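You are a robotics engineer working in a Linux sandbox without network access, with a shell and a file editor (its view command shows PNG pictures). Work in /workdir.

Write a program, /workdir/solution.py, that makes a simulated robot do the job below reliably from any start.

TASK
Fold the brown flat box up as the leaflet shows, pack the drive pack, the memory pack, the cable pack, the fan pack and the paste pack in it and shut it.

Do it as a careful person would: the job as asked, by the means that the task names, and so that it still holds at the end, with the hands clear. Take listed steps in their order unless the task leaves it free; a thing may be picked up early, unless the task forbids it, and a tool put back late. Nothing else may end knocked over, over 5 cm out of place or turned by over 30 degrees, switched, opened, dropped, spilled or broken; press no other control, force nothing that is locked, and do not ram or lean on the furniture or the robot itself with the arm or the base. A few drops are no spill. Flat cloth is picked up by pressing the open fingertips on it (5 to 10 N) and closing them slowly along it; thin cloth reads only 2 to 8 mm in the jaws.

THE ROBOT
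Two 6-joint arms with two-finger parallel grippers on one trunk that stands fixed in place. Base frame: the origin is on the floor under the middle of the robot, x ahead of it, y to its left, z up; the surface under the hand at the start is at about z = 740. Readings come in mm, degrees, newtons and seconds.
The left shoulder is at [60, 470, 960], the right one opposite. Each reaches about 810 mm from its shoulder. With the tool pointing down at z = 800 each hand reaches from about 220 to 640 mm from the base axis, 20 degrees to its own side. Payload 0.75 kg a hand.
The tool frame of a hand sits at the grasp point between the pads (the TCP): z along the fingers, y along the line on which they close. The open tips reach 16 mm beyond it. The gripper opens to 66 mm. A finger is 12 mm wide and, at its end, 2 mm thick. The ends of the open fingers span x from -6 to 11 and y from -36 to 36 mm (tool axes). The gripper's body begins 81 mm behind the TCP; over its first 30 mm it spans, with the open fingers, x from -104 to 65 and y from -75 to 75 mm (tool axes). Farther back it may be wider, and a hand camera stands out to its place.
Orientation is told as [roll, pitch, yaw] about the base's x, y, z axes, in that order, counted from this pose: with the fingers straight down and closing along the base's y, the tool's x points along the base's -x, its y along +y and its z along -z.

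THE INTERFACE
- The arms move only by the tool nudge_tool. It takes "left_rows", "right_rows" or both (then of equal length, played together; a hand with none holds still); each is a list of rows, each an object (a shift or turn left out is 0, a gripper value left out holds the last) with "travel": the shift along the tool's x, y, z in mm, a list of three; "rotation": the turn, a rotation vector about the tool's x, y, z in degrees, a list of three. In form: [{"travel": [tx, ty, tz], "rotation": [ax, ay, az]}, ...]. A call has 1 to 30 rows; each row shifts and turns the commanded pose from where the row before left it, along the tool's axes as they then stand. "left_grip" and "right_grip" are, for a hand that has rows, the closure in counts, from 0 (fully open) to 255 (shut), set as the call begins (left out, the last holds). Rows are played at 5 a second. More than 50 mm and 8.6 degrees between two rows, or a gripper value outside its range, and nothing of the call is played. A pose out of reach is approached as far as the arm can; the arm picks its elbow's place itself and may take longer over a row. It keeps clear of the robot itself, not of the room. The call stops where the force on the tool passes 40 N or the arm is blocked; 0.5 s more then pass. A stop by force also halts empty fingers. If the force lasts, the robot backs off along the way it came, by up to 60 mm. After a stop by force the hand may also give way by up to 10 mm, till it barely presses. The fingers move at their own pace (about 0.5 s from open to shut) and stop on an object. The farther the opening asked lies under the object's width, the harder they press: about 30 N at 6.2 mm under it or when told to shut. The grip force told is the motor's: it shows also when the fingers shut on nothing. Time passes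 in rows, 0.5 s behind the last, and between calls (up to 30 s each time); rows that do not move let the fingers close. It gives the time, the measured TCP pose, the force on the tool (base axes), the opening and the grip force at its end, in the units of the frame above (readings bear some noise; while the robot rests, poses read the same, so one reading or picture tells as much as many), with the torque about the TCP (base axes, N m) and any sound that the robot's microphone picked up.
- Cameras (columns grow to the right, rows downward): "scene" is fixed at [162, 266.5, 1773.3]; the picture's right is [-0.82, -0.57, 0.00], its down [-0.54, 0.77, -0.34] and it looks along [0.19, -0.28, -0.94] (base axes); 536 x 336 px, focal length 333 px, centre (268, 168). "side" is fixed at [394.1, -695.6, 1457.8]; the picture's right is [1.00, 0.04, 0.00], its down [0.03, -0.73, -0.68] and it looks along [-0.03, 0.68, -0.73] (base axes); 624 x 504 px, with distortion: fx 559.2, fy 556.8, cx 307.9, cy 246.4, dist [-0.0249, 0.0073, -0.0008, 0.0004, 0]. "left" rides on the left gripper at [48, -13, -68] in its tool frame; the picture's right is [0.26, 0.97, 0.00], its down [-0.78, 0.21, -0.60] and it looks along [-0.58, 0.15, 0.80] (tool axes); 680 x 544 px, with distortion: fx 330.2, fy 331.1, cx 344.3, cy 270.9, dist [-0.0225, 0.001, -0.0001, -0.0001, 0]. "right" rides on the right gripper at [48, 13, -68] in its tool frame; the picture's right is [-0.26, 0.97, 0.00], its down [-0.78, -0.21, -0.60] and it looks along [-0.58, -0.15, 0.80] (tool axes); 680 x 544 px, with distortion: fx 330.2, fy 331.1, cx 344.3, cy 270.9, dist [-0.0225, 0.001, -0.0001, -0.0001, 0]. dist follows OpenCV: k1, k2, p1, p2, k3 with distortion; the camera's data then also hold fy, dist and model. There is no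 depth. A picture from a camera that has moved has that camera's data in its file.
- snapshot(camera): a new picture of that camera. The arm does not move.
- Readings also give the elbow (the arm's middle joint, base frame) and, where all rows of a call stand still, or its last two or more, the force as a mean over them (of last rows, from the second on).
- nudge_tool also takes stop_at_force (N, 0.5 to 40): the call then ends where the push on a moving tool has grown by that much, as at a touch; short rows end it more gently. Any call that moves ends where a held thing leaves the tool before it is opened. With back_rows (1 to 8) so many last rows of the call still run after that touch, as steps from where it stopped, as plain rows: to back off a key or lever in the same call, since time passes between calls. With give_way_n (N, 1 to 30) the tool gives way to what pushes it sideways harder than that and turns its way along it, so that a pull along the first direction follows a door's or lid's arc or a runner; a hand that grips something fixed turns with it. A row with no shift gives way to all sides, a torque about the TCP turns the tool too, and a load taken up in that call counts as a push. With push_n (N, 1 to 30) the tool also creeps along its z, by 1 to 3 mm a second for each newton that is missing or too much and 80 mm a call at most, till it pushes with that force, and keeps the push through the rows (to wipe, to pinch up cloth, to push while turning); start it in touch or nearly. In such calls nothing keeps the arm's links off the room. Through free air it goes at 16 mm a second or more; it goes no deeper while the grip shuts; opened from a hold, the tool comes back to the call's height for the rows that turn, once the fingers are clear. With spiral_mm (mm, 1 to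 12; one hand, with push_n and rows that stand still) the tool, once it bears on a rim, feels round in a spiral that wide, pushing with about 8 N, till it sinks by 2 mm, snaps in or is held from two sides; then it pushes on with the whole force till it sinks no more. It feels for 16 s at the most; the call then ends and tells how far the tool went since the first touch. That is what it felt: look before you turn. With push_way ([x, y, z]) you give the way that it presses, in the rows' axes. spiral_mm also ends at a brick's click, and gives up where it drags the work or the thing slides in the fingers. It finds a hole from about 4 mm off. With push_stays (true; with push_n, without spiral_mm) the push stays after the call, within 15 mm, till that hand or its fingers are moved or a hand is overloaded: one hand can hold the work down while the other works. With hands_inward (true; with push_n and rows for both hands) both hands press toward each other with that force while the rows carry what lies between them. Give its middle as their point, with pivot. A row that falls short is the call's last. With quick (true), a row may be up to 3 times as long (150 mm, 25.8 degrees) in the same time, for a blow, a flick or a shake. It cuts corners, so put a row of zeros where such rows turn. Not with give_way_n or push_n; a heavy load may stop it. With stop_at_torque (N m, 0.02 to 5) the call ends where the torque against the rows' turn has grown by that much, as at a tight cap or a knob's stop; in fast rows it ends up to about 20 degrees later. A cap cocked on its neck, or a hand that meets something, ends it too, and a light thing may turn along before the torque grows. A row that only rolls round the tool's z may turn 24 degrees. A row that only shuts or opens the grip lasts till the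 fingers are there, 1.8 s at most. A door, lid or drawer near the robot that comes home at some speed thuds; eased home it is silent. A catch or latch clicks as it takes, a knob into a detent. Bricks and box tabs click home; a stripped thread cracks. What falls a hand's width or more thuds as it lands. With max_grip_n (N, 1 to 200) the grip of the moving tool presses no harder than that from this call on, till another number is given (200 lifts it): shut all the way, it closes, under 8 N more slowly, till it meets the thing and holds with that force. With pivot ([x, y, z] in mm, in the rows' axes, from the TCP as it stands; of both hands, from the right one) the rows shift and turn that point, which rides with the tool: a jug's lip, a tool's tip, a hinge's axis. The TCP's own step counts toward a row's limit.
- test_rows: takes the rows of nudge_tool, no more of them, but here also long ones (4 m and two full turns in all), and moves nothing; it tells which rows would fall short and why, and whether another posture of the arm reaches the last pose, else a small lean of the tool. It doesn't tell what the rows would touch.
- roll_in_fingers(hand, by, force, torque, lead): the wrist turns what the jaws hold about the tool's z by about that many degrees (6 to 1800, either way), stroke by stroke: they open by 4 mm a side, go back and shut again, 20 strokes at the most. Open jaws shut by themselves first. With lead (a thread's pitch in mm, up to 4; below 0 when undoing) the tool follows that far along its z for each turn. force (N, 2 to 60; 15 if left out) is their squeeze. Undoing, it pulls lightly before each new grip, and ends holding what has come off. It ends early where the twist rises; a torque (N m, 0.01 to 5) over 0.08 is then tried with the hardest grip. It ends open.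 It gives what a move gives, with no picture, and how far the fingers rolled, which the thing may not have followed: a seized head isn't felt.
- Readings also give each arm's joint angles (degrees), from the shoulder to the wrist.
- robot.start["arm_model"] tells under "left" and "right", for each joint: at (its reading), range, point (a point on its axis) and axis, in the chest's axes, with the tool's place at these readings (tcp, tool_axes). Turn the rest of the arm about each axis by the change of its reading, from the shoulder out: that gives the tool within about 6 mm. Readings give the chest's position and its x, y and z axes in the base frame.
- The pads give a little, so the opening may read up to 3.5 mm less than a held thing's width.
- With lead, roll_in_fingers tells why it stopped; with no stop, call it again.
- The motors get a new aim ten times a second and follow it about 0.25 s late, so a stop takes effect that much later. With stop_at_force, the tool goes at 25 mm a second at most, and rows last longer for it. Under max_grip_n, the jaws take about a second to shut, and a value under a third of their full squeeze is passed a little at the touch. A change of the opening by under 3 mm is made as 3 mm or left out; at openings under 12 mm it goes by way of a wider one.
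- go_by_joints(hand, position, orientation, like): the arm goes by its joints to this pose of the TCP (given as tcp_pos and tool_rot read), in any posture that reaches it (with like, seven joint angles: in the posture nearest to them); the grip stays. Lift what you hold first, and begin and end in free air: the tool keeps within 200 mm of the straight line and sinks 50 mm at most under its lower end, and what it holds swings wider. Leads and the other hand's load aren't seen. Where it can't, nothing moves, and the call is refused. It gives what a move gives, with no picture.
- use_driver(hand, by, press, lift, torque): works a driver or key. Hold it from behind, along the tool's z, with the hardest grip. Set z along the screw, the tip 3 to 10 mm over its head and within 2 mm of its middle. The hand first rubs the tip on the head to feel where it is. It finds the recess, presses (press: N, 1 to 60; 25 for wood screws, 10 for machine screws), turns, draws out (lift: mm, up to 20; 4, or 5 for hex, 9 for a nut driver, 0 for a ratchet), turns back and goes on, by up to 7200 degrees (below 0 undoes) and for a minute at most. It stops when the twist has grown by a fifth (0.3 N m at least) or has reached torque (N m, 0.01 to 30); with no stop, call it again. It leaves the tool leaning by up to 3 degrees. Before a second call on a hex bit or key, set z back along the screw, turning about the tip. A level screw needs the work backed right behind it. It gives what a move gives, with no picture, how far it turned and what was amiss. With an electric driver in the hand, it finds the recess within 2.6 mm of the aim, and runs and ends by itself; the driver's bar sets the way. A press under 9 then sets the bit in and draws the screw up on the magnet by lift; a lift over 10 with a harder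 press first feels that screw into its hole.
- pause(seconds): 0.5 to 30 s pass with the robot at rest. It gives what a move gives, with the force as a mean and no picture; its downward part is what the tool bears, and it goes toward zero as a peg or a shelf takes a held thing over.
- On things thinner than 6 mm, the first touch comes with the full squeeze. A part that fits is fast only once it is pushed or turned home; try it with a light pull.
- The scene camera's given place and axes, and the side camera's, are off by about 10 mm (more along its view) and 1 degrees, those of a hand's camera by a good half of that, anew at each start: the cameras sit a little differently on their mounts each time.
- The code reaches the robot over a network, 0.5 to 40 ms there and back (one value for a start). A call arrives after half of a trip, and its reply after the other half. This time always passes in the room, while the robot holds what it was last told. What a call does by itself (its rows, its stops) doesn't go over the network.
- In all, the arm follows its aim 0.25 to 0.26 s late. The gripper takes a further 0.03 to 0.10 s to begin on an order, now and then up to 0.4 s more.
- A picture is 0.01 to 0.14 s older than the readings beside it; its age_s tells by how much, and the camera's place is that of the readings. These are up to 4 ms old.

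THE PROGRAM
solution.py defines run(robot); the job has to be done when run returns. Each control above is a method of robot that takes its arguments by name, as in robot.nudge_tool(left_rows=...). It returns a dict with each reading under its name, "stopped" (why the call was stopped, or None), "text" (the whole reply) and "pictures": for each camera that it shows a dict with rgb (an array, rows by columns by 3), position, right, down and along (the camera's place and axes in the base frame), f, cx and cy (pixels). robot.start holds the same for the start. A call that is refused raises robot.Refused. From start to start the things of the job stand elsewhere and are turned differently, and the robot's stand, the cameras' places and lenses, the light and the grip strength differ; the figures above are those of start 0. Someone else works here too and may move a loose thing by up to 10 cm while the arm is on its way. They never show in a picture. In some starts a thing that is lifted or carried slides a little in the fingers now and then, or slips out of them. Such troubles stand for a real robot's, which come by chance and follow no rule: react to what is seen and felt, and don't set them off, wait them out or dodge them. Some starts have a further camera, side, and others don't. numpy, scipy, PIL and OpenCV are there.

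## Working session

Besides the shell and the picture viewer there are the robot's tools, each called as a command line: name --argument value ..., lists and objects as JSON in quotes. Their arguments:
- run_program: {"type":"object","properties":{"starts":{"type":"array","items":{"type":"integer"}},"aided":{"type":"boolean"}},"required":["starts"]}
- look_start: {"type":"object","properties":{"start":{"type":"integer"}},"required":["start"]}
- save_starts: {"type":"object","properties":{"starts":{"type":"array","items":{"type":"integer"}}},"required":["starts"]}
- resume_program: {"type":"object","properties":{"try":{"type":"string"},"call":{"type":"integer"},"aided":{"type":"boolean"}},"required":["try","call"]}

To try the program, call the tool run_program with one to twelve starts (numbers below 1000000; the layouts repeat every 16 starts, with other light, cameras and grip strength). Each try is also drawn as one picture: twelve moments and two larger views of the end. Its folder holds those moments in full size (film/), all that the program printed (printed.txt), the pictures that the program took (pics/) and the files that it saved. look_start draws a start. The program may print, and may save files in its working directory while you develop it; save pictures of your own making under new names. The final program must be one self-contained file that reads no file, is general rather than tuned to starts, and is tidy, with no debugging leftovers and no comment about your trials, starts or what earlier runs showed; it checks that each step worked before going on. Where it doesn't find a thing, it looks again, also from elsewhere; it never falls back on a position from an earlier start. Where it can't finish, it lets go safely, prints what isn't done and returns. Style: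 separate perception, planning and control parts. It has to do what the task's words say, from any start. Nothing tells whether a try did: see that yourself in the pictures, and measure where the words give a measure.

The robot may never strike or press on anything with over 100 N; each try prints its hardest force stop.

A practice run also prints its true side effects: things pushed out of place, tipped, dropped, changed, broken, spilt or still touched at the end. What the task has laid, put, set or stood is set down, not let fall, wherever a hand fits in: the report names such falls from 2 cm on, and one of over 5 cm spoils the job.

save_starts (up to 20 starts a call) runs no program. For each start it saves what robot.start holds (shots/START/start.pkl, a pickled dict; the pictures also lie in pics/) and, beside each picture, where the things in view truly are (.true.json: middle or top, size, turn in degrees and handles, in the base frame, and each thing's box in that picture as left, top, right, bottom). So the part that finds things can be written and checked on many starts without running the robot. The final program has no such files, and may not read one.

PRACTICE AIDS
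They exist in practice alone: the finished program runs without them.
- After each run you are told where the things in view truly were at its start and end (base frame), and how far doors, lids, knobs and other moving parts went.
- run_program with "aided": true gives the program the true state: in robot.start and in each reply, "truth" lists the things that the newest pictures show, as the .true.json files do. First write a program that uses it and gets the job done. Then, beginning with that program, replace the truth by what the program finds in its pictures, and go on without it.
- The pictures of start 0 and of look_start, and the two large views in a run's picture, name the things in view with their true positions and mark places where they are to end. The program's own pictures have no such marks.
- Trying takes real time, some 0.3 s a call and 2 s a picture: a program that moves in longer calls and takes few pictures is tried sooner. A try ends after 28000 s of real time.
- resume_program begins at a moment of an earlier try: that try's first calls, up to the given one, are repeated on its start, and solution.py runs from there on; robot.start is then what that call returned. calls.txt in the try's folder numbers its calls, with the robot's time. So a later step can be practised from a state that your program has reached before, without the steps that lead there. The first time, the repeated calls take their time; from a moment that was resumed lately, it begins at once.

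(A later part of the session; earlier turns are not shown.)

```bash
cd /workdir && sed -n 331,543p src/c_steps.py; cat src/d_move.py
```

```text
    u, v, _ = corners[corners[:, 2] < 56].T
    return min(105 - np.abs(u).max(), v.min() + 80, 88 - v.max())


def plan_setting(space, name, hand, held, targets):
    """Set a held pack down in one of these frames."""
    plans = []
    for frame in (frame for target in targets for frame in turned_alike(name, target)):
        pose = frame @ held
        room = room_in_tray(space.frame, pose, PACKS[name][0] + 6)
        if room > 0:
            plans.append(Plan(hand, [moved(pose, Z * LOOKING), pose], max(4 - room, 0), None, frame=frame))
    return space.best(plans)


def plan_picking(scene, name, targets, hands=HANDS):
    """Take a pack so that the same hand can set it down in one of these frames."""
    supposed = scene.supposing()
    supposed.loose = {**scene.loose, **{other: scene.frame @ frame for other, frame in scene.packed.items()}}
    space, plans = Space(supposed, without=[name]), []
    for hand, frame, lean, cant, spare in itertools.product(
            hands, turned_alike(name, scene.loose[name]), range(-40, 41, 10), (0, -12, 12), (20, 10)):
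        pose = frame @ around_pack(name, lean, 1, cant)
        held = moved(around_pack(name, lean, 1), Z * PACKS[name][0] / 2 * abs(sin(cant)))
        look = moved(pose, Z * LOOKING) @ rigid(X * 20)
        plans.append(Plan(hand, [look, moved(pose, Z * 40), pose], 0.15 * abs(lean) + abs(cant) + 20 - spare,
                          min(PACKS[name][0] + spare, WIDEST), held=held, lean=lean))
    best, settings = None, {}
    for plan in sorted(plans, key=lambda plan: plan.penalty):
        if best is not None and 2 * ROOMY - plan.penalty <= best.worth:
            break
        if space.fits(plan):
            if (plan.hand, plan.lean) not in settings:
                settings[plan.hand, plan.lean] = plan_setting(space, name, plan.hand, plan.held, targets)
            setting = settings[plan.hand, plan.lean]
            if setting is not None and (best is None or plan.score + setting.score > best.worth):
                best, plan.worth = plan, plan.score + setting.score
    return best


def slots(scene):
    """The frames in which the next pack may be laid: on the box's floor while there is room, then on another pack."""
    piles = {u: [] for u in COLUMNS}
    for name, frame in scene.packed.items():
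        piles[min(COLUMNS, key=lambda u: abs(u - frame[0, 3]))].append(PACKS[name][2])
    layer = min(len(pile) for pile in piles.values())
    return [scene.frame @ rigid((u * (1 - 0.1 * layer), 0, CARD + sum(pile))) for u, pile in piles.items() if len(pile) == layer]


def plan_packing(scene, name, frame):
    """Take a pack that lies in this frame into the box."""
    supposed = scene.supposing()
    supposed.loose = {**scene.loose, name: frame}
    return plan_picking(supposed, name, slots(scene))


def footprints(scene, places):
    """Where the box covers the table at these places and on its way between them."""
    flat = np.vstack([apply(pose, SURFACE[name]) for name, pose in scene.panels.items()])
    points = [flat]
    for start, end in zip([scene.place, *places], places):
        there = box_frame(*start) @ inverse(scene.frame)
        points += [apply(move @ there, flat) for move in box_way(start, end)]
    return cKDTree(np.vstack(points)[:, :2])


def clearance(points, name, frame):
    return points.query(apply(frame, pack_points(name))[:, :2])[0].min()


def free_spots(scene, name, here, places):
    """Frames on the bare table where a pack is out of the way of the box at these places, the nearest first."""
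    box, things, bare = footprints(scene, places), cKDTree(scene.obstacles([name])[:, :2]), cKDTree(scene.bare)
    spots = []
    for hand, x, y in itertools.product(HANDS, range(270, 640, 25), range(0, 560, 25)):
        point = np.array([x, -y * MIRROR[hand], TABLE])
        way = point - SHOULDER[hand]
        frame = box_frame(*point[:2], math.degrees(math.atan2(way[1], way[0])) + 90)
        if 250 < np.linalg.norm(way[:2]) < 600 and clearance(box, name, frame) > 45 and clearance(things, name, frame) > 32:
            around = apply(frame, pack_points(name) * [1.5, 1.3, 0])[:, :2]
            spots.append((np.linalg.norm(point - here) + 1000 * np.mean(bare.query(around)[0] > 6), frame))
    return [frame for _, frame in sorted(spots, key=by_score)]


# ---- where the box should lie, and what is to be done to it next

HOME = np.array([418.0, -45.0, 7.0])              # here both arms reach all round it, if its lid points to the left
PACKING = np.array([400.0, -5.0, 7.0])            # and here both reach into it
ROLLING = "rolling the front wall"


def mirrored(scene, place):
    """A place meant for a box whose lid points to the left, for the box as it really lies."""
    x, y, yaw = place
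    return np.array([x, y, yaw] if cos(scene.place[2]) > 0 else [x, -y, 180 - yaw], float)


def crowding(scene, place):
    """How far the box would reach into the leaflet or under the robot's stand at this place."""
    points = np.vstack([apply(pose, EDGES[name][0]) for name, pose in fold(box_frame(*place), scene.angles).items()])
    depth = PLATFORM_X + 12 - points[:, 0].min()
    if scene.leaflet is not None:
        x, y, _ = apply(inverse(scene.leaflet), points).T
        depth = max(depth, np.minimum(x + 6, 216 - np.abs(y)).max())
    return max(depth, 0.0)


def distance_between(first, second):
    return math.hypot(*(first[:2] - second[:2])) + 3 * abs(wrap(first[2] - second[2]))


def choose_place(scene, planners, enough, near, shunned):
    """A place near the given one where the box is clear of the room and these planners all do well."""
    grid = itertools.product((400, 418, 436), (-120, -95, -70, -45, -20, 5, 30, 55), (-28, -21, -14, -7, 0, 7, 14, 21, 28))
    costs = []
    for place in (mirrored(scene, place) for place in grid):
        if all(distance_between(place, other) > 35 for other in shunned):
            costs.append((0.04 * distance_between(place, near) + 0.5 * crowding(scene, place), place))
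    best, best_score = None, -np.inf
    for cost, place in sorted(costs, key=by_score)[:70]:
        if enough - cost <= best_score:
            break
        score = enough - cost
        for planner, angles in planners:
            supposed = scene.supposing(place, angles)
            supposed.loose = {}
            plan = planner(supposed)
            score = min(score, -np.inf if plan is None else plan.worth - cost)
            if score <= best_score:
                break
        else:
            best, best_score = place, score
    return best


def packing_place(scene, names):
    """A place for the box at which the hands can pack all these packs, or else the first of them; or None."""
    planners = [(functools.partial(plan_packing, name=name, frame=scene.loose[name]), {})
                for name in names if name in scene.loose]
    for wanted in (planners, planners[:1]):
        place = choose_place(scene, wanted, 26.0, mirrored(scene, PACKING), [scene.place])
        if place is not None:
            return place
    return None


def viewing_pose(space, hand, target):
    """A pose from which a hand's camera looks at this point, from the side of its shoulder."""
    plans = []
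    for swing, distance, height in itertools.product((0, -22, 22, -44, 44), (190, 235, 150), (165, 210, 260)):
        way = rotation(Z * swing) @ unit((target - SHOULDER[hand]) * [1, 1, 0])
        pose = facing(target - way * distance + Z * height, way * 0.42 - Z, math.degrees(math.atan2(way[1], way[0])))
        plans.append(Plan(hand, [pose], 0.1 * abs(swing) + 0.05 * abs(distance - 190) + 0.06 * (height - 165)))
    best = space.best(plans)
    return parked(hand) if best is None else best.poses[0]


def way_out(pose):
    """Poses by which a hand leaves the box: back along its fingers, then up."""
    back = backed(pose, 35)
    return [back, moved(back, Z * max(20.0, TABLE + 150 - back[2, 3]))]


class Step:
    """Something to be done to the box: how it is planned, and the name of the job's method that does it."""

    def __init__(self, scene, title, planner, action, name=None, enough=16.0, doubtful=None):
        self.title, self.action, self.enough = title, action, enough
        self.arguments = () if name is None else (name,)
        self.planner = lambda scene: planner(scene, *self.arguments)
        self.doubtful = doubtful or self.arguments            # the creases that may stand anyhow afterward
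        # What the box is moved for, if it must be: planners with the angles that they meet, their worth, a place.
        self.wishes = [(self.planner, {})], enough + 6, scene.place if enough < 10 else mirrored(scene, HOME)


def next_fold(scene, locked, tries):
    """The next step in folding the box up, by how its panels stand; None when it is ready to be packed."""
    angles, far = scene.angles, far_side(scene)

    def short_of(least, name, title):
        """A crease that stays just short, however often it is folded, has all the set that it takes."""
        return angles[name] < least - 3 * max(tries[title] - 1, 0)

    if not locked:
        if angles[twin(far)] < 14:
            step = Step(scene, "bending the sides", plan_tipping, "tip", far, 6.0, SIDES)
            step.wishes[0].extend((functools.partial(plan_sweep, name=name), {far: 23, twin(far): 48}) for name in SIDES)
            return step
        for name in (far, twin(far)):
            if short_of(70, name, "raising " + name):
                return Step(scene, "raising " + name, plan_sweep, "sweep", name, 5.0)
    for name, least in (("front ear+", 62), ("front ear-", 62), ("back ear+", 85), ("back ear-", 85)):
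        if short_of(least, name, "folding " + name) and angles["back"] < 18 and (kind(name) == "back ear" or not locked):
            return Step(scene, "folding " + name, plan_ear, "fold_ear", name, 14.0)
    if not locked:
        return Step(scene, ROLLING, plan_front, "fold_front", doubtful=("front", "front ear+", "front ear-"))
    if angles["back"] < 18:
        for name, least in (("flap", 40), ("wing+", 20), ("wing-", 20)):
            if angles[name] < least:
                return Step(scene, "bending " + name, plan_lid_panel, "fold_lid_panel", name)
            if name != "flap" and short_of(84, name, "raising " + name):
                return Step(scene, "raising " + name, plan_sweep, "sweep", name, 8.0)
        return Step(scene, "raising the lid", plan_raising, "raise_lid", doubtful=("back",))
    return None


def shutting_step(scene):
    return Step(scene, "shutting the lid", plan_shutting, "shut_lid", enough=12.0, doubtful=("back",))


def is_shut(scene):
    """Whether the lid's front edge lies down on the front wall; only the tucked flap keeps it there."""
    return apply(fold(np.eye(4), scene.angles)["lid"], (0, FLAP_V, 0))[2] < 66


# ============================================================ control

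SAG = np.array([0.0, 0.95, 0.45, 0.0, 0.0, 0.0])
STICTION = np.array([0.12, 0.68, 0.38, 0.15, 0.2, 0.2])
NO_FORCE = np.zeros(3)


def divided(start, stations):
    """These stations {hand: pose}, with more between those that are too far apart for one row."""
    result = []
    for end in stations:
        gaps = [apart(start[hand], end[hand]) for hand in end]
        parts = max(1, *(math.ceil(max(distance / 49, angle / 8.5)) for distance, angle in gaps))
        result += [{hand: between(start[hand], end[hand], (i + 1) / parts) for hand in end} for i in range(parts)]
        start = end
    return result


def steps(poses):
    """The rows that lead from the first of these poses through the others."""
    changes = [inverse(before) @ after for before, after in zip(poses, poses[1:])]
    return [{"travel": change[:3, 3].tolist(), "rotation": rotation_vector(change[:3, :3]).tolist()} for change in changes]


class Arm:
    """One arm's command: where it should truly be, and what it is told so as to get there."""

    def __init__(self, hand, scene):
        self.hand, self.scene = hand, scene
        self.aim = None                   # the pose that the robot was last told
        self.goal = None                  # where the tool is meant to be
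        self.force = NO_FORCE             # what it is meant to exert there
        self.contact = TIP
        self.way = np.zeros(6)            # which way each joint last turned, -1 to 1
        self.lag = np.array([SAG + STICTION, SAG - STICTION])
        self.reading = self.joints = None

    def read(self, reply):
        self.reading = read_pose(reply, self.hand)
        joints = solve(self.hand, self.reading)
        self.joints = np.delete(np.array(reply[self.hand + "_joint angles"], float), 2)
        if joints is not None and np.abs(joints - self.joints).max() < 1:
            self.joints = joints

    @property
    def true_joints(self):
        return self.joints + self.scene.joint_errors(self.hand)

    @property
    def pose(self):
        return forward(self.hand, self.true_joints)[0]

    def solids(self, in_hand):
        """Rough solids round the whole arm, with these that are given in the tool's frame."""
        pose, _, (shoulder, _, elbow, wrist, *_) = forward(self.hand, self.true_joints)
        star = np.vstack([np.eye(3), -np.eye(3)])
        body = np.vstack([ball[:3] + ball[3] * star for ball in BODY_BALLS])
        links = [np.vstack([end + 45 * star for end in ends]) for ends in ((shoulder, elbow), (elbow, wrist))]
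        return links + [apply(pose, solid) for solid in (body, *in_hand)]

    def rest_here(self):
        self.goal, self.force = self.pose, NO_FORCE

    def joints_for(self, pose):
        joints = solve(self.hand, pose)
        if joints is None:
            raise Failed(f"the {self.hand} hand can't reach far enough")
        return joints

    def aim_for(self, joints, change, force):
        """The pose to command so that the joints, turning by `change`, get here and exert this force."""
        self.way = np.clip(self.way + change / 0.12, -1, 1)
        lag = self.lag[0] + (self.lag[1] - self.lag[0]) * (self.way + 1) / 2
        give = joint_load(self.hand, joints, force, self.contact) / JOINT_STIFFNESS
        told = joints - self.scene.joint_errors(self.hand) - lag + give
        return forward(self.hand, np.clip(told, JOINT_RANGE[0] - 2, JOINT_RANGE[1] + 2))[0]

    def learn_lag(self):
        """After a move through free air, note how far each joint stayed behind its command."""
        told = solve(self.hand, self.aim)
        for side, chosen in enumerate((self.way < -0.99, self.way > 0.99)):
            if told is not None:
                usual = SAG + (1 - 2 * side) * STICTION
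                learnt = np.clip(self.lag[side] + 0.7 * (self.joints - told - self.lag[side]), usual - 0.7, usual + 0.7)
                self.lag[side, chosen] = learnt[chosen]


class Arms:
    """Moves the two arms in true coordinates, and takes pictures."""

    def __init__(self, robot, scene):
        self.robot, self.scene = robot, scene
        self.arm = {hand: Arm(hand, scene) for hand in HANDS}
        self.reply = None
        self.heard = ""
        self.take(robot.start)

    def __getitem__(self, hand):
        return self.arm[hand]

    def take(self, reply):
        self.reply = {key: value for key, value in reply.items() if key != "pictures"}
        self.heard += " ".join(line for line in reply.get("text", "").split("\n") if "sound" in line or "hear" in line)
        for arm in self.arm.values():
            arm.read(reply)

    def wait(self, seconds):
        self.take(self.robot.pause(seconds=seconds))

    def opening(self, hand):
        return self.reply[hand + "_grip_width"]

    def picture(self, camera):
        in_hand = {hand: hand_solids(self.opening(hand), self.scene.carried.get(hand)) for hand in HANDS}
        others = [solid for hand in HANDS if hand != camera for solid in self[hand].solids(in_hand[hand])]
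        return Picture(camera, self.robot.snapshot(camera=camera)["pictures"][camera], in_hand.get(camera, ()), others)

    def swing(self, hand, pose):
        """Go there by the joints; this also makes the robot's command known exactly."""
        arm = self[hand]
        joints = arm.joints_for(pose)
        aim = arm.aim_for(joints, joints - arm.true_joints, NO_FORCE)
        angles = Rotation.from_matrix(aim[:3, :3] @ TOOL_AT_ZERO).as_euler("xyz", degrees=True)
        self.take(self.robot.go_by_joints(hand=hand, position=aim[:3, 3].tolist(), orientation=angles.tolist(),
                                          like=np.insert(joints, 2, 0.0).tolist()))
        arm.aim, arm.goal, arm.force = aim, pose, NO_FORCE

    def play(self, aims, openings=None, **options):
        """Command these poses, one a row. A stop ends the step, unless it was only for something leaving the fingers."""
        aims = {**{hand: [self[hand].aim] for hand in openings or ()}, **aims}
        grips = {hand + "_grip": round(255 * (1 - width / WIDEST)) for hand, width in (openings or {}).items()}
        stations = [{hand: poses[min(i, len(poses) - 1)] for hand, poses in aims.items()}
                    for i in range(max(len(poses) for poses in aims.values()))]
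        while stations:
            stations = divided({hand: self[hand].aim for hand in stations[0]}, stations)
            batch, before = stations[:30], {hand: self[hand].aim for hand in HANDS}
            rows = {hand + "_rows": steps([before[hand]] + [station[hand] for station in batch]) for hand in batch[0]}
            self.take(self.robot.nudge_tool(**rows, **grips, **options))
            stopped = self.reply["stopped"]
            for hand in HANDS:
                self[hand].aim = self[hand].reading if stopped else batch[-1].get(hand, before[hand])
            if stopped and "left the tool" in self.reply["text"]:
                row = re.search(r"in row (\d+)", self.reply["text"])
                stations = [{**before, **station} for station in stations[min(int(row[1]) if row else 30, len(batch)) - 1:]]
            elif stopped or "as far as the arm can" in self.reply["text"]:
                raise Failed(f"the arms were stopped ({stopped or 'out of reach'})")
            else:
                stations = stations[30:]

    def move(self, paths, step=25.0, forces=None, free=False, **options):
        """Lead the tools along straight lines through these poses, while their forces go over to `forces`."""
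        paths = {hand: [self[hand].goal, *(within_reach(hand, pose) for pose in np.reshape(path, (-1, 4, 4)))]
                 for hand, path in paths.items()}
        legs = max(len(path) for path in paths.values()) - 1
        paths = {hand: path + path[-1:] * (legs + 1 - len(path)) for hand, path in paths.items()}
        counts = [max(1, *(math.ceil(max(distance / step, angle / min(7.5, 0.6 * step)))
                           for distance, angle in (apart(*path[leg:leg + 2]) for path in paths.values())))
                  for leg in range(legs)]
        aims = {}
        for hand, path in paths.items():
            arm = self[hand]
            poses = [between(*path[leg:leg + 2], (i + 1) / count) for leg, count in enumerate(counts) for i in range(count)]
            wanted = np.asarray((forces or {}).get(hand, arm.force), float)
            if wanted.ndim == 1:
                poses += poses[-1:] * (len(poses) == 1 and not np.array_equal(wanted, arm.force))
                pushes = [(arm.force + wanted) / 2] + [wanted] * (len(poses) - 1)
            else:
                wanted = np.vstack([arm.force, wanted])
                pushes = [wanted[leg] + (wanted[leg + 1] - wanted[leg]) * (i + 1) / count
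                          for leg, count in enumerate(counts) for i in range(count)]
            joints = [arm.true_joints if free else arm.joints_for(arm.goal)] + [arm.joints_for(pose) for pose in poses]
            aims[hand] = [arm.aim_for(after, after - before, push) for before, after, push in zip(joints, joints[1:], pushes)]
            arm.goal, arm.force = path[-1], pushes[-1]
        self.play(aims, **options)
        for hand in paths if free else ():
            self[hand].learn_lag()

    def press(self, hand, pose, newtons):
        """Set the tool down on something at about this pose, and lean on it from the height at which it comes to rest."""
        arm = self[hand]
        self.move({hand: pose}, 3.0, {hand: -Z * 6})
        arm.goal = moved(pose, Z * np.clip(apply(arm.pose, TIP)[2] - apply(pose, TIP)[2], -4, 8))
        self.move({hand: arm.goal}, forces={hand: -Z * newtons})

    def bear_down(self, hand, newtons):
        """Lean on what the tool holds or meets, and follow it down until it gives way no more."""
        arm = self[hand]
        for _ in range(4):
            height = arm.pose[2, 3]
            arm.goal = moved(arm.goal, Z * (height + 2.5 - arm.goal[2, 3]))
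            self.move({hand: [moved(arm.goal, Z * -2.5)] * 3}, forces={hand: -Z * newtons})
            if height - arm.pose[2, 3] < 2:
                return

    def settle(self, *hands, within=0.8):
        """Trim the commands until these free hands stand at their goals."""
        for _ in range(3):
            misses = {hand: apart(self[hand].pose @ rigid(TIP), self[hand].goal @ rigid(TIP)) for hand in hands}
            off = [hand for hand, (distance, angle) in misses.items() if distance > within or angle > 0.6 * within]
            if not off:
                return
            self.move({hand: self[hand].goal for hand in off}, free=True)

    def travel(self, targets, openings=None):
        """Go through free air to these poses, by a way that is clear."""
        starts, openings = {hand: self[hand].goal for hand in HANDS}, openings or {}
        targets = {hand: pose for hand, pose in targets.items() if max(apart(starts[hand], pose)) > 1}
        if targets:
            paths = Space(self.scene).route(starts, targets, {hand: openings.get(hand, self.opening(hand)) for hand in HANDS})
            self.move({hand: path[1:] for hand, path in paths.items()}, 42.0, dict.fromkeys(paths, NO_FORCE), free=True,
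                      openings=openings)
        elif any(abs(self.opening(hand) - width) > 3 for hand, width in openings.items()):
            self.play({}, openings)

    def grip(self, hand, opening, squeeze=200, rows=1):
        """Open or shut one hand where it stands."""
        self.play({hand: [self[hand].aim] * rows}, {hand: opening}, max_grip_n=squeeze)
        return self.opening(hand)
```

```bash
cd /workdir && cat src/e_job.py src/g_pack.py
```

```text
# ============================================================ the job

HOLDING = 21.0                    # N with which one hand holds the box down
DRAWING = 9.0                     # N with which it presses to draw the box along
PINNING = 18.0                    # N with which it pins a flat panel
EDGE_PUSH = 7.0                   # N on the edge of a flat panel, so that the fingertip takes it along
PACK_GRIP = 15.0                  # N with which a pack is held
FOUND = 0.38                      # the score from which on a match is taken for a pack
SETTING = 5.0                     # s for which a crease is held over, to take its set


# The poses from which the right hand looks at the blank to begin with: offset from it, lean and heading.
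FIRST_VIEWS = [((-70, -210, 190), (0.15, 0.2), 50), ((-50, -130, 120), (0.1, 0.6), -10), ((40, -150, 110), (0.5, 0.5), -70),
               ((60, -220, 160), (0.0, 0.1), 120), ((20, -140, 130), (0.3, 0.35), 175), ((0, -200, 170), (0.45, 0.1), 85)]


class Job:
    def __init__(self, robot):
        self.scene = Scene(robot.start)
        self.arms = Arms(robot, self.scene)
        self.first_picture = Picture("scene", robot.start["pictures"]["scene"])
        self.calibrated = False
        self.locked = False                           # whether the front wall's tabs are home
        self.held = None                              # the tool's pose in the frame of the pack that it last took
        self.tries = collections.Counter()
        self.doubtful = None                          # the creases worked on since the box was last looked over

    @property
    def empty_hands(self):
        return [hand for hand in HANDS if hand not in self.scene.carried]

    # ---- looking

    def find_blank(self):
        """With the hands out of the way, find the flat box and the leaflet in the scene camera; gives its picture."""
        scene, arms = self.scene, self.arms
        scene.forget()
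        for hand in HANDS:
            arms.swing(hand, moved(parked(hand), Z * 25 * (self.tries["finding the box"] - 1)))
        overview = arms.picture("scene")
        scene.expect_place(HOME)
        score, place = search_box(scene, overview, range(0, 360, 3))
        if score < 0.35:
            raise Failed("the flat box was not found")
        scene.expect_place(place, 25.0, 4.0)
        scene.learn_tones([overview])
        scene.fit(overview)
        self.find_leaflet(overview)
        return overview

    def find_leaflet(self, overview):
        matches = [search_leaflet(self.scene, picture) for picture in (overview, self.first_picture)]
        self.scene.leaflet = max(matches, key=by_score)[1]

    def view_blank(self):
        """Each hand's pictures of the flat box, from several poses."""
        scene, arms = self.scene, self.arms
        middle = apply(scene.frame, (0, 70, 0)) * [0.5, 0.5, 1] + [205, 0, 0]
        pictures = {hand: [] for hand in HANDS}
        for offset, lean, heading in FIRST_VIEWS:
            poses = {hand: facing(middle + np.multiply(offset, [1, sign, 1]), (lean[0], lean[1] * sign, -1), heading * sign)
                     for hand, sign in MIRROR.items()}
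            poses = {hand: pose for hand, pose in poses.items() if Space(scene).room(hand, pose) > 0}
            if poses:
                arms.travel(poses, openings=dict.fromkeys(HANDS, WIDEST))
            for hand in poses:
                pictures[hand].append(arms.picture(hand))
        return pictures

    def calibrate(self):
        """Learn the arms' and cameras' errors from the flat box, whose shape is known; then find the packs."""
        scene = self.scene
        self.attempt("finding the box", 4)
        overview = self.find_blank()
        views = self.view_blank()
        for hand in HANDS:
            scene.assume(scene.CAMERA[hand], *measure_mount(hand, views[hand], scene.mount[hand]))
            scene.learn_tones(views[hand])
        fitted = [scene.fit(picture) for pair in itertools.zip_longest(*views.values()) for picture in pair if picture]
        scene.fit(overview)
        self.find_leaflet(overview)
        for hand in HANDS:
            self.arms[hand].rest_here()
        pictures = [self.first_picture, overview, *self.look_around(0)]
        log('cal', fitted, round(scene.misfit(pictures[-1:]), 3), scene.edge_marks(pictures[-1:]).mean()); B('cal'); T('cal')  # DEV
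        if np.mean(fitted) < 0.7 or scene.misfit(pictures[-1:]) > LOST / 2:
            raise Failed("the box didn't lie still")
        scene.bare = bare_table(scene, pictures)
        self.find_packs(PACKS, pictures)
        self.calibrated = True

    def look_around(self, turn_number):
        """Pictures of the table on both sides of the box, from one of several places."""
        x, y, heading = ((265, 400, 0), (300, 300, 35), (330, 480, -45), (430, 330, -150))[turn_number % 4]
        self.arms.travel({hand: facing((x, -sign * y, TABLE + 250), -Z, -sign * heading) for hand, sign in MIRROR.items()},
                         openings=dict.fromkeys(self.empty_hands, WIDEST))
        return [self.arms.picture(camera) for camera in (*HANDS, "scene")]

    def find_packs(self, names, pictures):
        """Note where these packs lie, as far as the pictures show them."""
        for name in names:
            score, frame = max((search_pack(self.scene, picture, name) for picture in pictures), key=by_score)
            log('find', name, round(score, 2), place_of(frame))  # DEV
            if score > FOUND:
                self.scene.loose[name] = frame

    def look_at_box(self, *hands):
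        """Refresh the box's place from the scene camera and those of these hands; it must still lie about as believed."""
        pictures = [self.arms.picture(camera) for camera in ("scene", *hands)]
        trial = self.scene.supposing()
        trial.expect_place()
        refit(trial, pictures)
        NOTE(self, 'look', pictures, trial)  # DEV
        if not fits_pictures(trial, pictures):
            raise Failed("the box isn't where it was")
        self.scene.adopt(trial)

    def survey(self, doubtful):
        """Look the box over with all cameras, from elsewhere if need be; the creases named may stand at any angle."""
        scene, arms = self.scene, self.arms
        on_lid = any(name in family("back") for name in doubtful)
        trials = []
        for height, creases in ((0, doubtful), (70, doubtful), (130, loose_creases(self.locked))):
            target = apply(scene.frame, (0, 150 if on_lid else 0, height))
            arms.travel({hand: viewing_pose(Space(scene), hand, target) for hand in HANDS},
                        openings=dict.fromkeys(self.empty_hands, WIDEST))
            pictures, trial = [arms.picture(camera) for camera in ("scene", *HANDS)], scene.supposing()
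            fits = make_out(trial, pictures, creases)
            SURVEY(self, pictures, creases, trial, fits)  # DEV
            trials.append((0 if fits else trial.misfit(pictures) + 0.001, trial))
            if fits:
                break
        misfit, trial = min(trials, key=by_score)
        if misfit > 2 * LOST:
            raise Failed("the box can't be made out")
        scene.adopt(trial)

    # ---- the packs

    def see_pack(self, hand, name, near, reach=45.0):
        """Where a hand's camera sees a pack that should lie about here, or None."""
        picture = self.arms.picture(hand)
        score, frame = locate_pack(self.scene, picture, name, near, reach)
        SEE(self, picture, name, near, score, frame)  # DEV
        return frame if score > FOUND else None

    def pick_up(self, name, targets):
        """Go over a pack, look at it, and take it so that it can be set down in one of these frames."""
        scene, arms = self.scene, self.arms
        plan = required(plan_picking(scene, name, targets))
        hand = plan.hand
        for _ in range(3):
            arms.travel({hand: plan.poses[0], other_hand(hand): parked(other_hand(hand))}, openings={hand: WIDEST})
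            believed = scene.loose.pop(name)
            found = self.see_pack(hand, name, believed)
            if found is None:
                raise Failed(f"the {name} pack isn't where it was")
            scene.loose[name] = found
            plan = required(plan_picking(scene, name, targets, [hand]))
            distance, angle = apart(plan.poses[0], arms[hand].goal)
            if distance < 30 and angle < 25:
                break
        log('pick', name, hand, 'lean', plan.lean, plan.worth)  # DEV
        arms[hand].contact = TIP
        arms.move({hand: [plan.poses[1], moved(plan.poses[2], Z * 18)]}, free=True, openings={hand: plan.opening})
        arms.settle(hand, within=1.5)
        arms.move({hand: plan.poses[2]}, 9.0, free=True)
        del scene.loose[name]
        width = arms.grip(hand, 0, PACK_GRIP, rows=6)
        log('   gripped', width, arms.reply[hand + '_gripper_force'], PT(name, hand))  # DEV
        if abs(width - PACKS[name][0] + 1.5) > 4.5:
            raise Failed(f"the fingers closed to {width} mm at the {name} pack")
        scene.carried[hand], self.held = name, plan.held
        arms.move({hand: moved(plan.poses[2], Z * 75)}, 20.0, free=True)

    def still_holding(self, hand):
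        name = self.scene.carried[hand]
        log('   holding', self.arms.opening(hand), PT(name, hand))  # DEV
        if self.arms.opening(hand) < PACKS[name][0] - 8:
            del self.scene.carried[hand]
            raise Failed(f"the {name} pack slipped out of the fingers")

    def set_down(self, targets, in_box=False):
        """Carry the held pack to one of these frames and let go of it there."""
        scene, arms = self.scene, self.arms
        (hand, name), = scene.carried.items()

        def setting(frames):
            self.still_holding(hand)
            bare = scene.supposing()
            bare.carried = {}
            return required(plan_setting(Space(bare), name, hand, self.held, frames))

        def note(frame):
            if in_box:
                scene.packed[name] = inverse(scene.frame) @ frame
            else:
                scene.loose[name] = frame

        final, believed = setting(targets), scene.frame
        arms.travel({hand: final.poses[0]})
        self.still_holding(hand)
        if in_box:
            self.look_at_box(hand)
            final = setting([scene.frame @ inverse(believed) @ final.frame])
        arms.move({hand: moved(final.poses[1], Z * 26)}, 20.0, free=True)
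        arms.settle(hand, within=1.2)
        arms.move({hand: final.poses[1]}, 7.0, free=True)
        self.still_holding(hand)
        del scene.carried[hand]
        note(final.frame)
        arms.grip(hand, PACKS[name][0] + 6, rows=2)
        arms.move({hand: [moved(final.poses[1], Z * 30), final.poses[0] @ rigid(X * 15)]}, 15.0, free=True)
        arms.grip(hand, WIDEST)
        found = self.see_pack(hand, name, final.frame, 25.0)
        if found is not None:
            note(found)

    def move_aside(self, name, places):
        """Put a pack on a bare spot, out of the way of the box at these places."""
        for spot in free_spots(self.scene, name, self.scene.loose[name][:3, 3], places)[:12]:
            plan = plan_picking(self.scene, name, [spot])
            if plan is not None and plan.worth > 10:
                self.pick_up(name, [spot])
                self.set_down([spot])
                return
        raise Failed(f"there is no spot to put the {name} pack")

    def free_hands(self):
        """Lay a pack that a mishap has left in a hand on a bare spot."""
        scene = self.scene
        for hand, name in list(scene.carried.items()):
            spots = free_spots(scene, name, parked(hand)[:3, 3] + X * 100, [scene.place])
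            self.set_down(spots[:12])

    def pack(self, names):
        """Find the first of these packs and lay it in its slot; or move the box or the pack so that a hand can."""
        scene, name = self.scene, names[0]
        while name not in scene.loose:
            self.attempt(f"finding the {name} pack", 6)
            self.find_packs([name], self.look_around(self.tries[f"finding the {name} pack"]))
        plan, moves = plan_packing(scene, name, scene.loose[name]), self.tries["moving for " + name]
        if in_tray(scene, name, scene.loose[name]):
            if plan is None or self.tries[f"packing the {name} pack"] > 3:
                scene.packed[name] = inverse(scene.frame) @ scene.loose.pop(name)
                return
        elif plan is None or plan.worth < 14 - 6 * moves:
            self.attempt("moving for " + name, 5)
            place = packing_place(scene, names) if moves % 2 == 0 else None
            log('>> move for', name, place, plan and plan.worth)  # DEV
            if place is None:
                self.move_aside(name, [scene.place])
            else:
                self.move_box(place)
            return
        self.attempt(f"packing the {name} pack", 6)
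        self.pick_up(name, slots(scene))
        self.set_down(slots(scene), in_box=True)
        log('packed', name, place_of(scene.packed[name]), PT(name))  # DEV
        self.doubtful = None if names[1:] else ()

    # ---- the course of the job

    def attempt(self, title, most):
        self.tries[title] += 1
        if self.tries[title] > most:
            raise GivenUp(title)

    def withdraw(self):
        """Let go of the box, wherever the hands were stopped, and get them up into free air."""
        arms = self.arms
        for _ in range(3):
            for hand in HANDS:
                arms[hand].rest_here()
            with contextlib.suppress(Failed, arms.robot.Refused):
                arms.move({hand: arms[hand].pose for hand in self.empty_hands}, free=True, max_grip_n=200,
                          openings={hand: min(max(arms.opening(hand) + 8, 26), WIDEST) for hand in self.empty_hands})
                for hand in HANDS:
                    arms[hand].rest_here()
                    arms.move({hand: way_out(arms[hand].pose)}, 15.0, free=True)
                for hand in HANDS:
                    arms.swing(hand, arms[hand].goal)
                return
            log('withdraw failed')  # DEV

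    def move_box(self, place):
        """Clear the way, and draw the box to this place."""
        scene = self.scene
        places = [place, mirrored(scene, HOME)]
        for name in list(scene.loose):
            if clearance(footprints(scene, places), name, scene.loose[name]) < 30:
                self.move_aside(name, places)
        if distance_between(place, scene.place) > 12:
            if max(scene.angles[name] for name in SIDES) > 64:
                self.carry_box(place)
            else:
                self.slide_box(place)

    def take_step(self, step):
        """Do a step where the box lies, or first move the box to where the hands have room for it."""
        scene, tries = self.scene, self.tries
        place = scene.place
        shunned = [place] if tries[step.title] == 2 and not tries["moving for " + step.title] else []
        supposed = scene.supposing()
        supposed.loose = {}
        plan = step.planner(supposed)
        patience = tries["moving for " + step.title]
        if plan is None or plan.worth < step.enough - 5 * patience or shunned:
            self.attempt("moving for " + step.title, 6)
            place = required(choose_place(scene, *step.wishes, shunned))
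            log('>> move for', step.title, scene.place, '->', place, plan and plan.worth)  # DEV
            self.move_box(place)
            return
        if any(clearance(footprints(scene, []), name, frame) < 22 for name, frame in scene.loose.items()):
            self.attempt("clearing for " + step.title, 4)
            self.move_box(place)
            return
        self.attempt(step.title, 5)
        log('>>', step.title, 'worth', plan.worth)  # DEV
        self.doubtful = step.doubtful
        getattr(self, step.action)(step.planner(scene) or plan, *step.arguments)

    def go_on(self):
        """Do the next thing that the job needs."""
        scene = self.scene
        if not self.calibrated:
            self.calibrate()
        elif self.tries[ROLLING] and "click" in self.arms.heard and not self.locked:
            self.locked, self.doubtful = True, ()
            for name, angle in LOCKED.items():
                scene.expect_angle(name, angle, 1.5)
        elif self.doubtful is not None:
            self.survey(self.doubtful)
            self.doubtful = None
        else:
            CK('%02d' % sum(self.tries.values()))  # DEV
            self.doubtful = ()
            self.free_hands()
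            step = next_fold(scene, self.locked, self.tries)
            if step is None and self.waiting:
                self.pack(self.waiting)
            else:
                self.take_step(step or shutting_step(scene))

    @property
    def waiting(self):
        return [name for name in PACKS if name not in self.scene.packed]

    @property
    def undone(self):
        """What the job still lacks, in words."""
        lacks = [] if self.locked else ["the box isn't folded up"]
        lacks += [f"the {name} pack isn't in the box" for name in self.waiting]
        return lacks + ([] if self.doubtful is None and is_shut(self.scene) else ["the box isn't shut"])

    def work_through(self):
        while self.undone:
            try:
                self.go_on()
            except (Failed, self.arms.robot.Refused) as trouble:
                log('FAILED:', trouble); T('failed')  # DEV
                self.withdraw()
                self.attempt(f"getting over this: {trouble}", 10)


def run(robot):
    job = Job(robot)
    try:
        job.work_through()
    except GivenUp as step:
        with contextlib.suppress(Failed, robot.Refused):
            job.free_hands()
        job.withdraw()
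        print(f"Gave up {step}. Not done: {'; '.join(job.undone)}.")
    else:
        print("The box is folded, packed and shut.")
```

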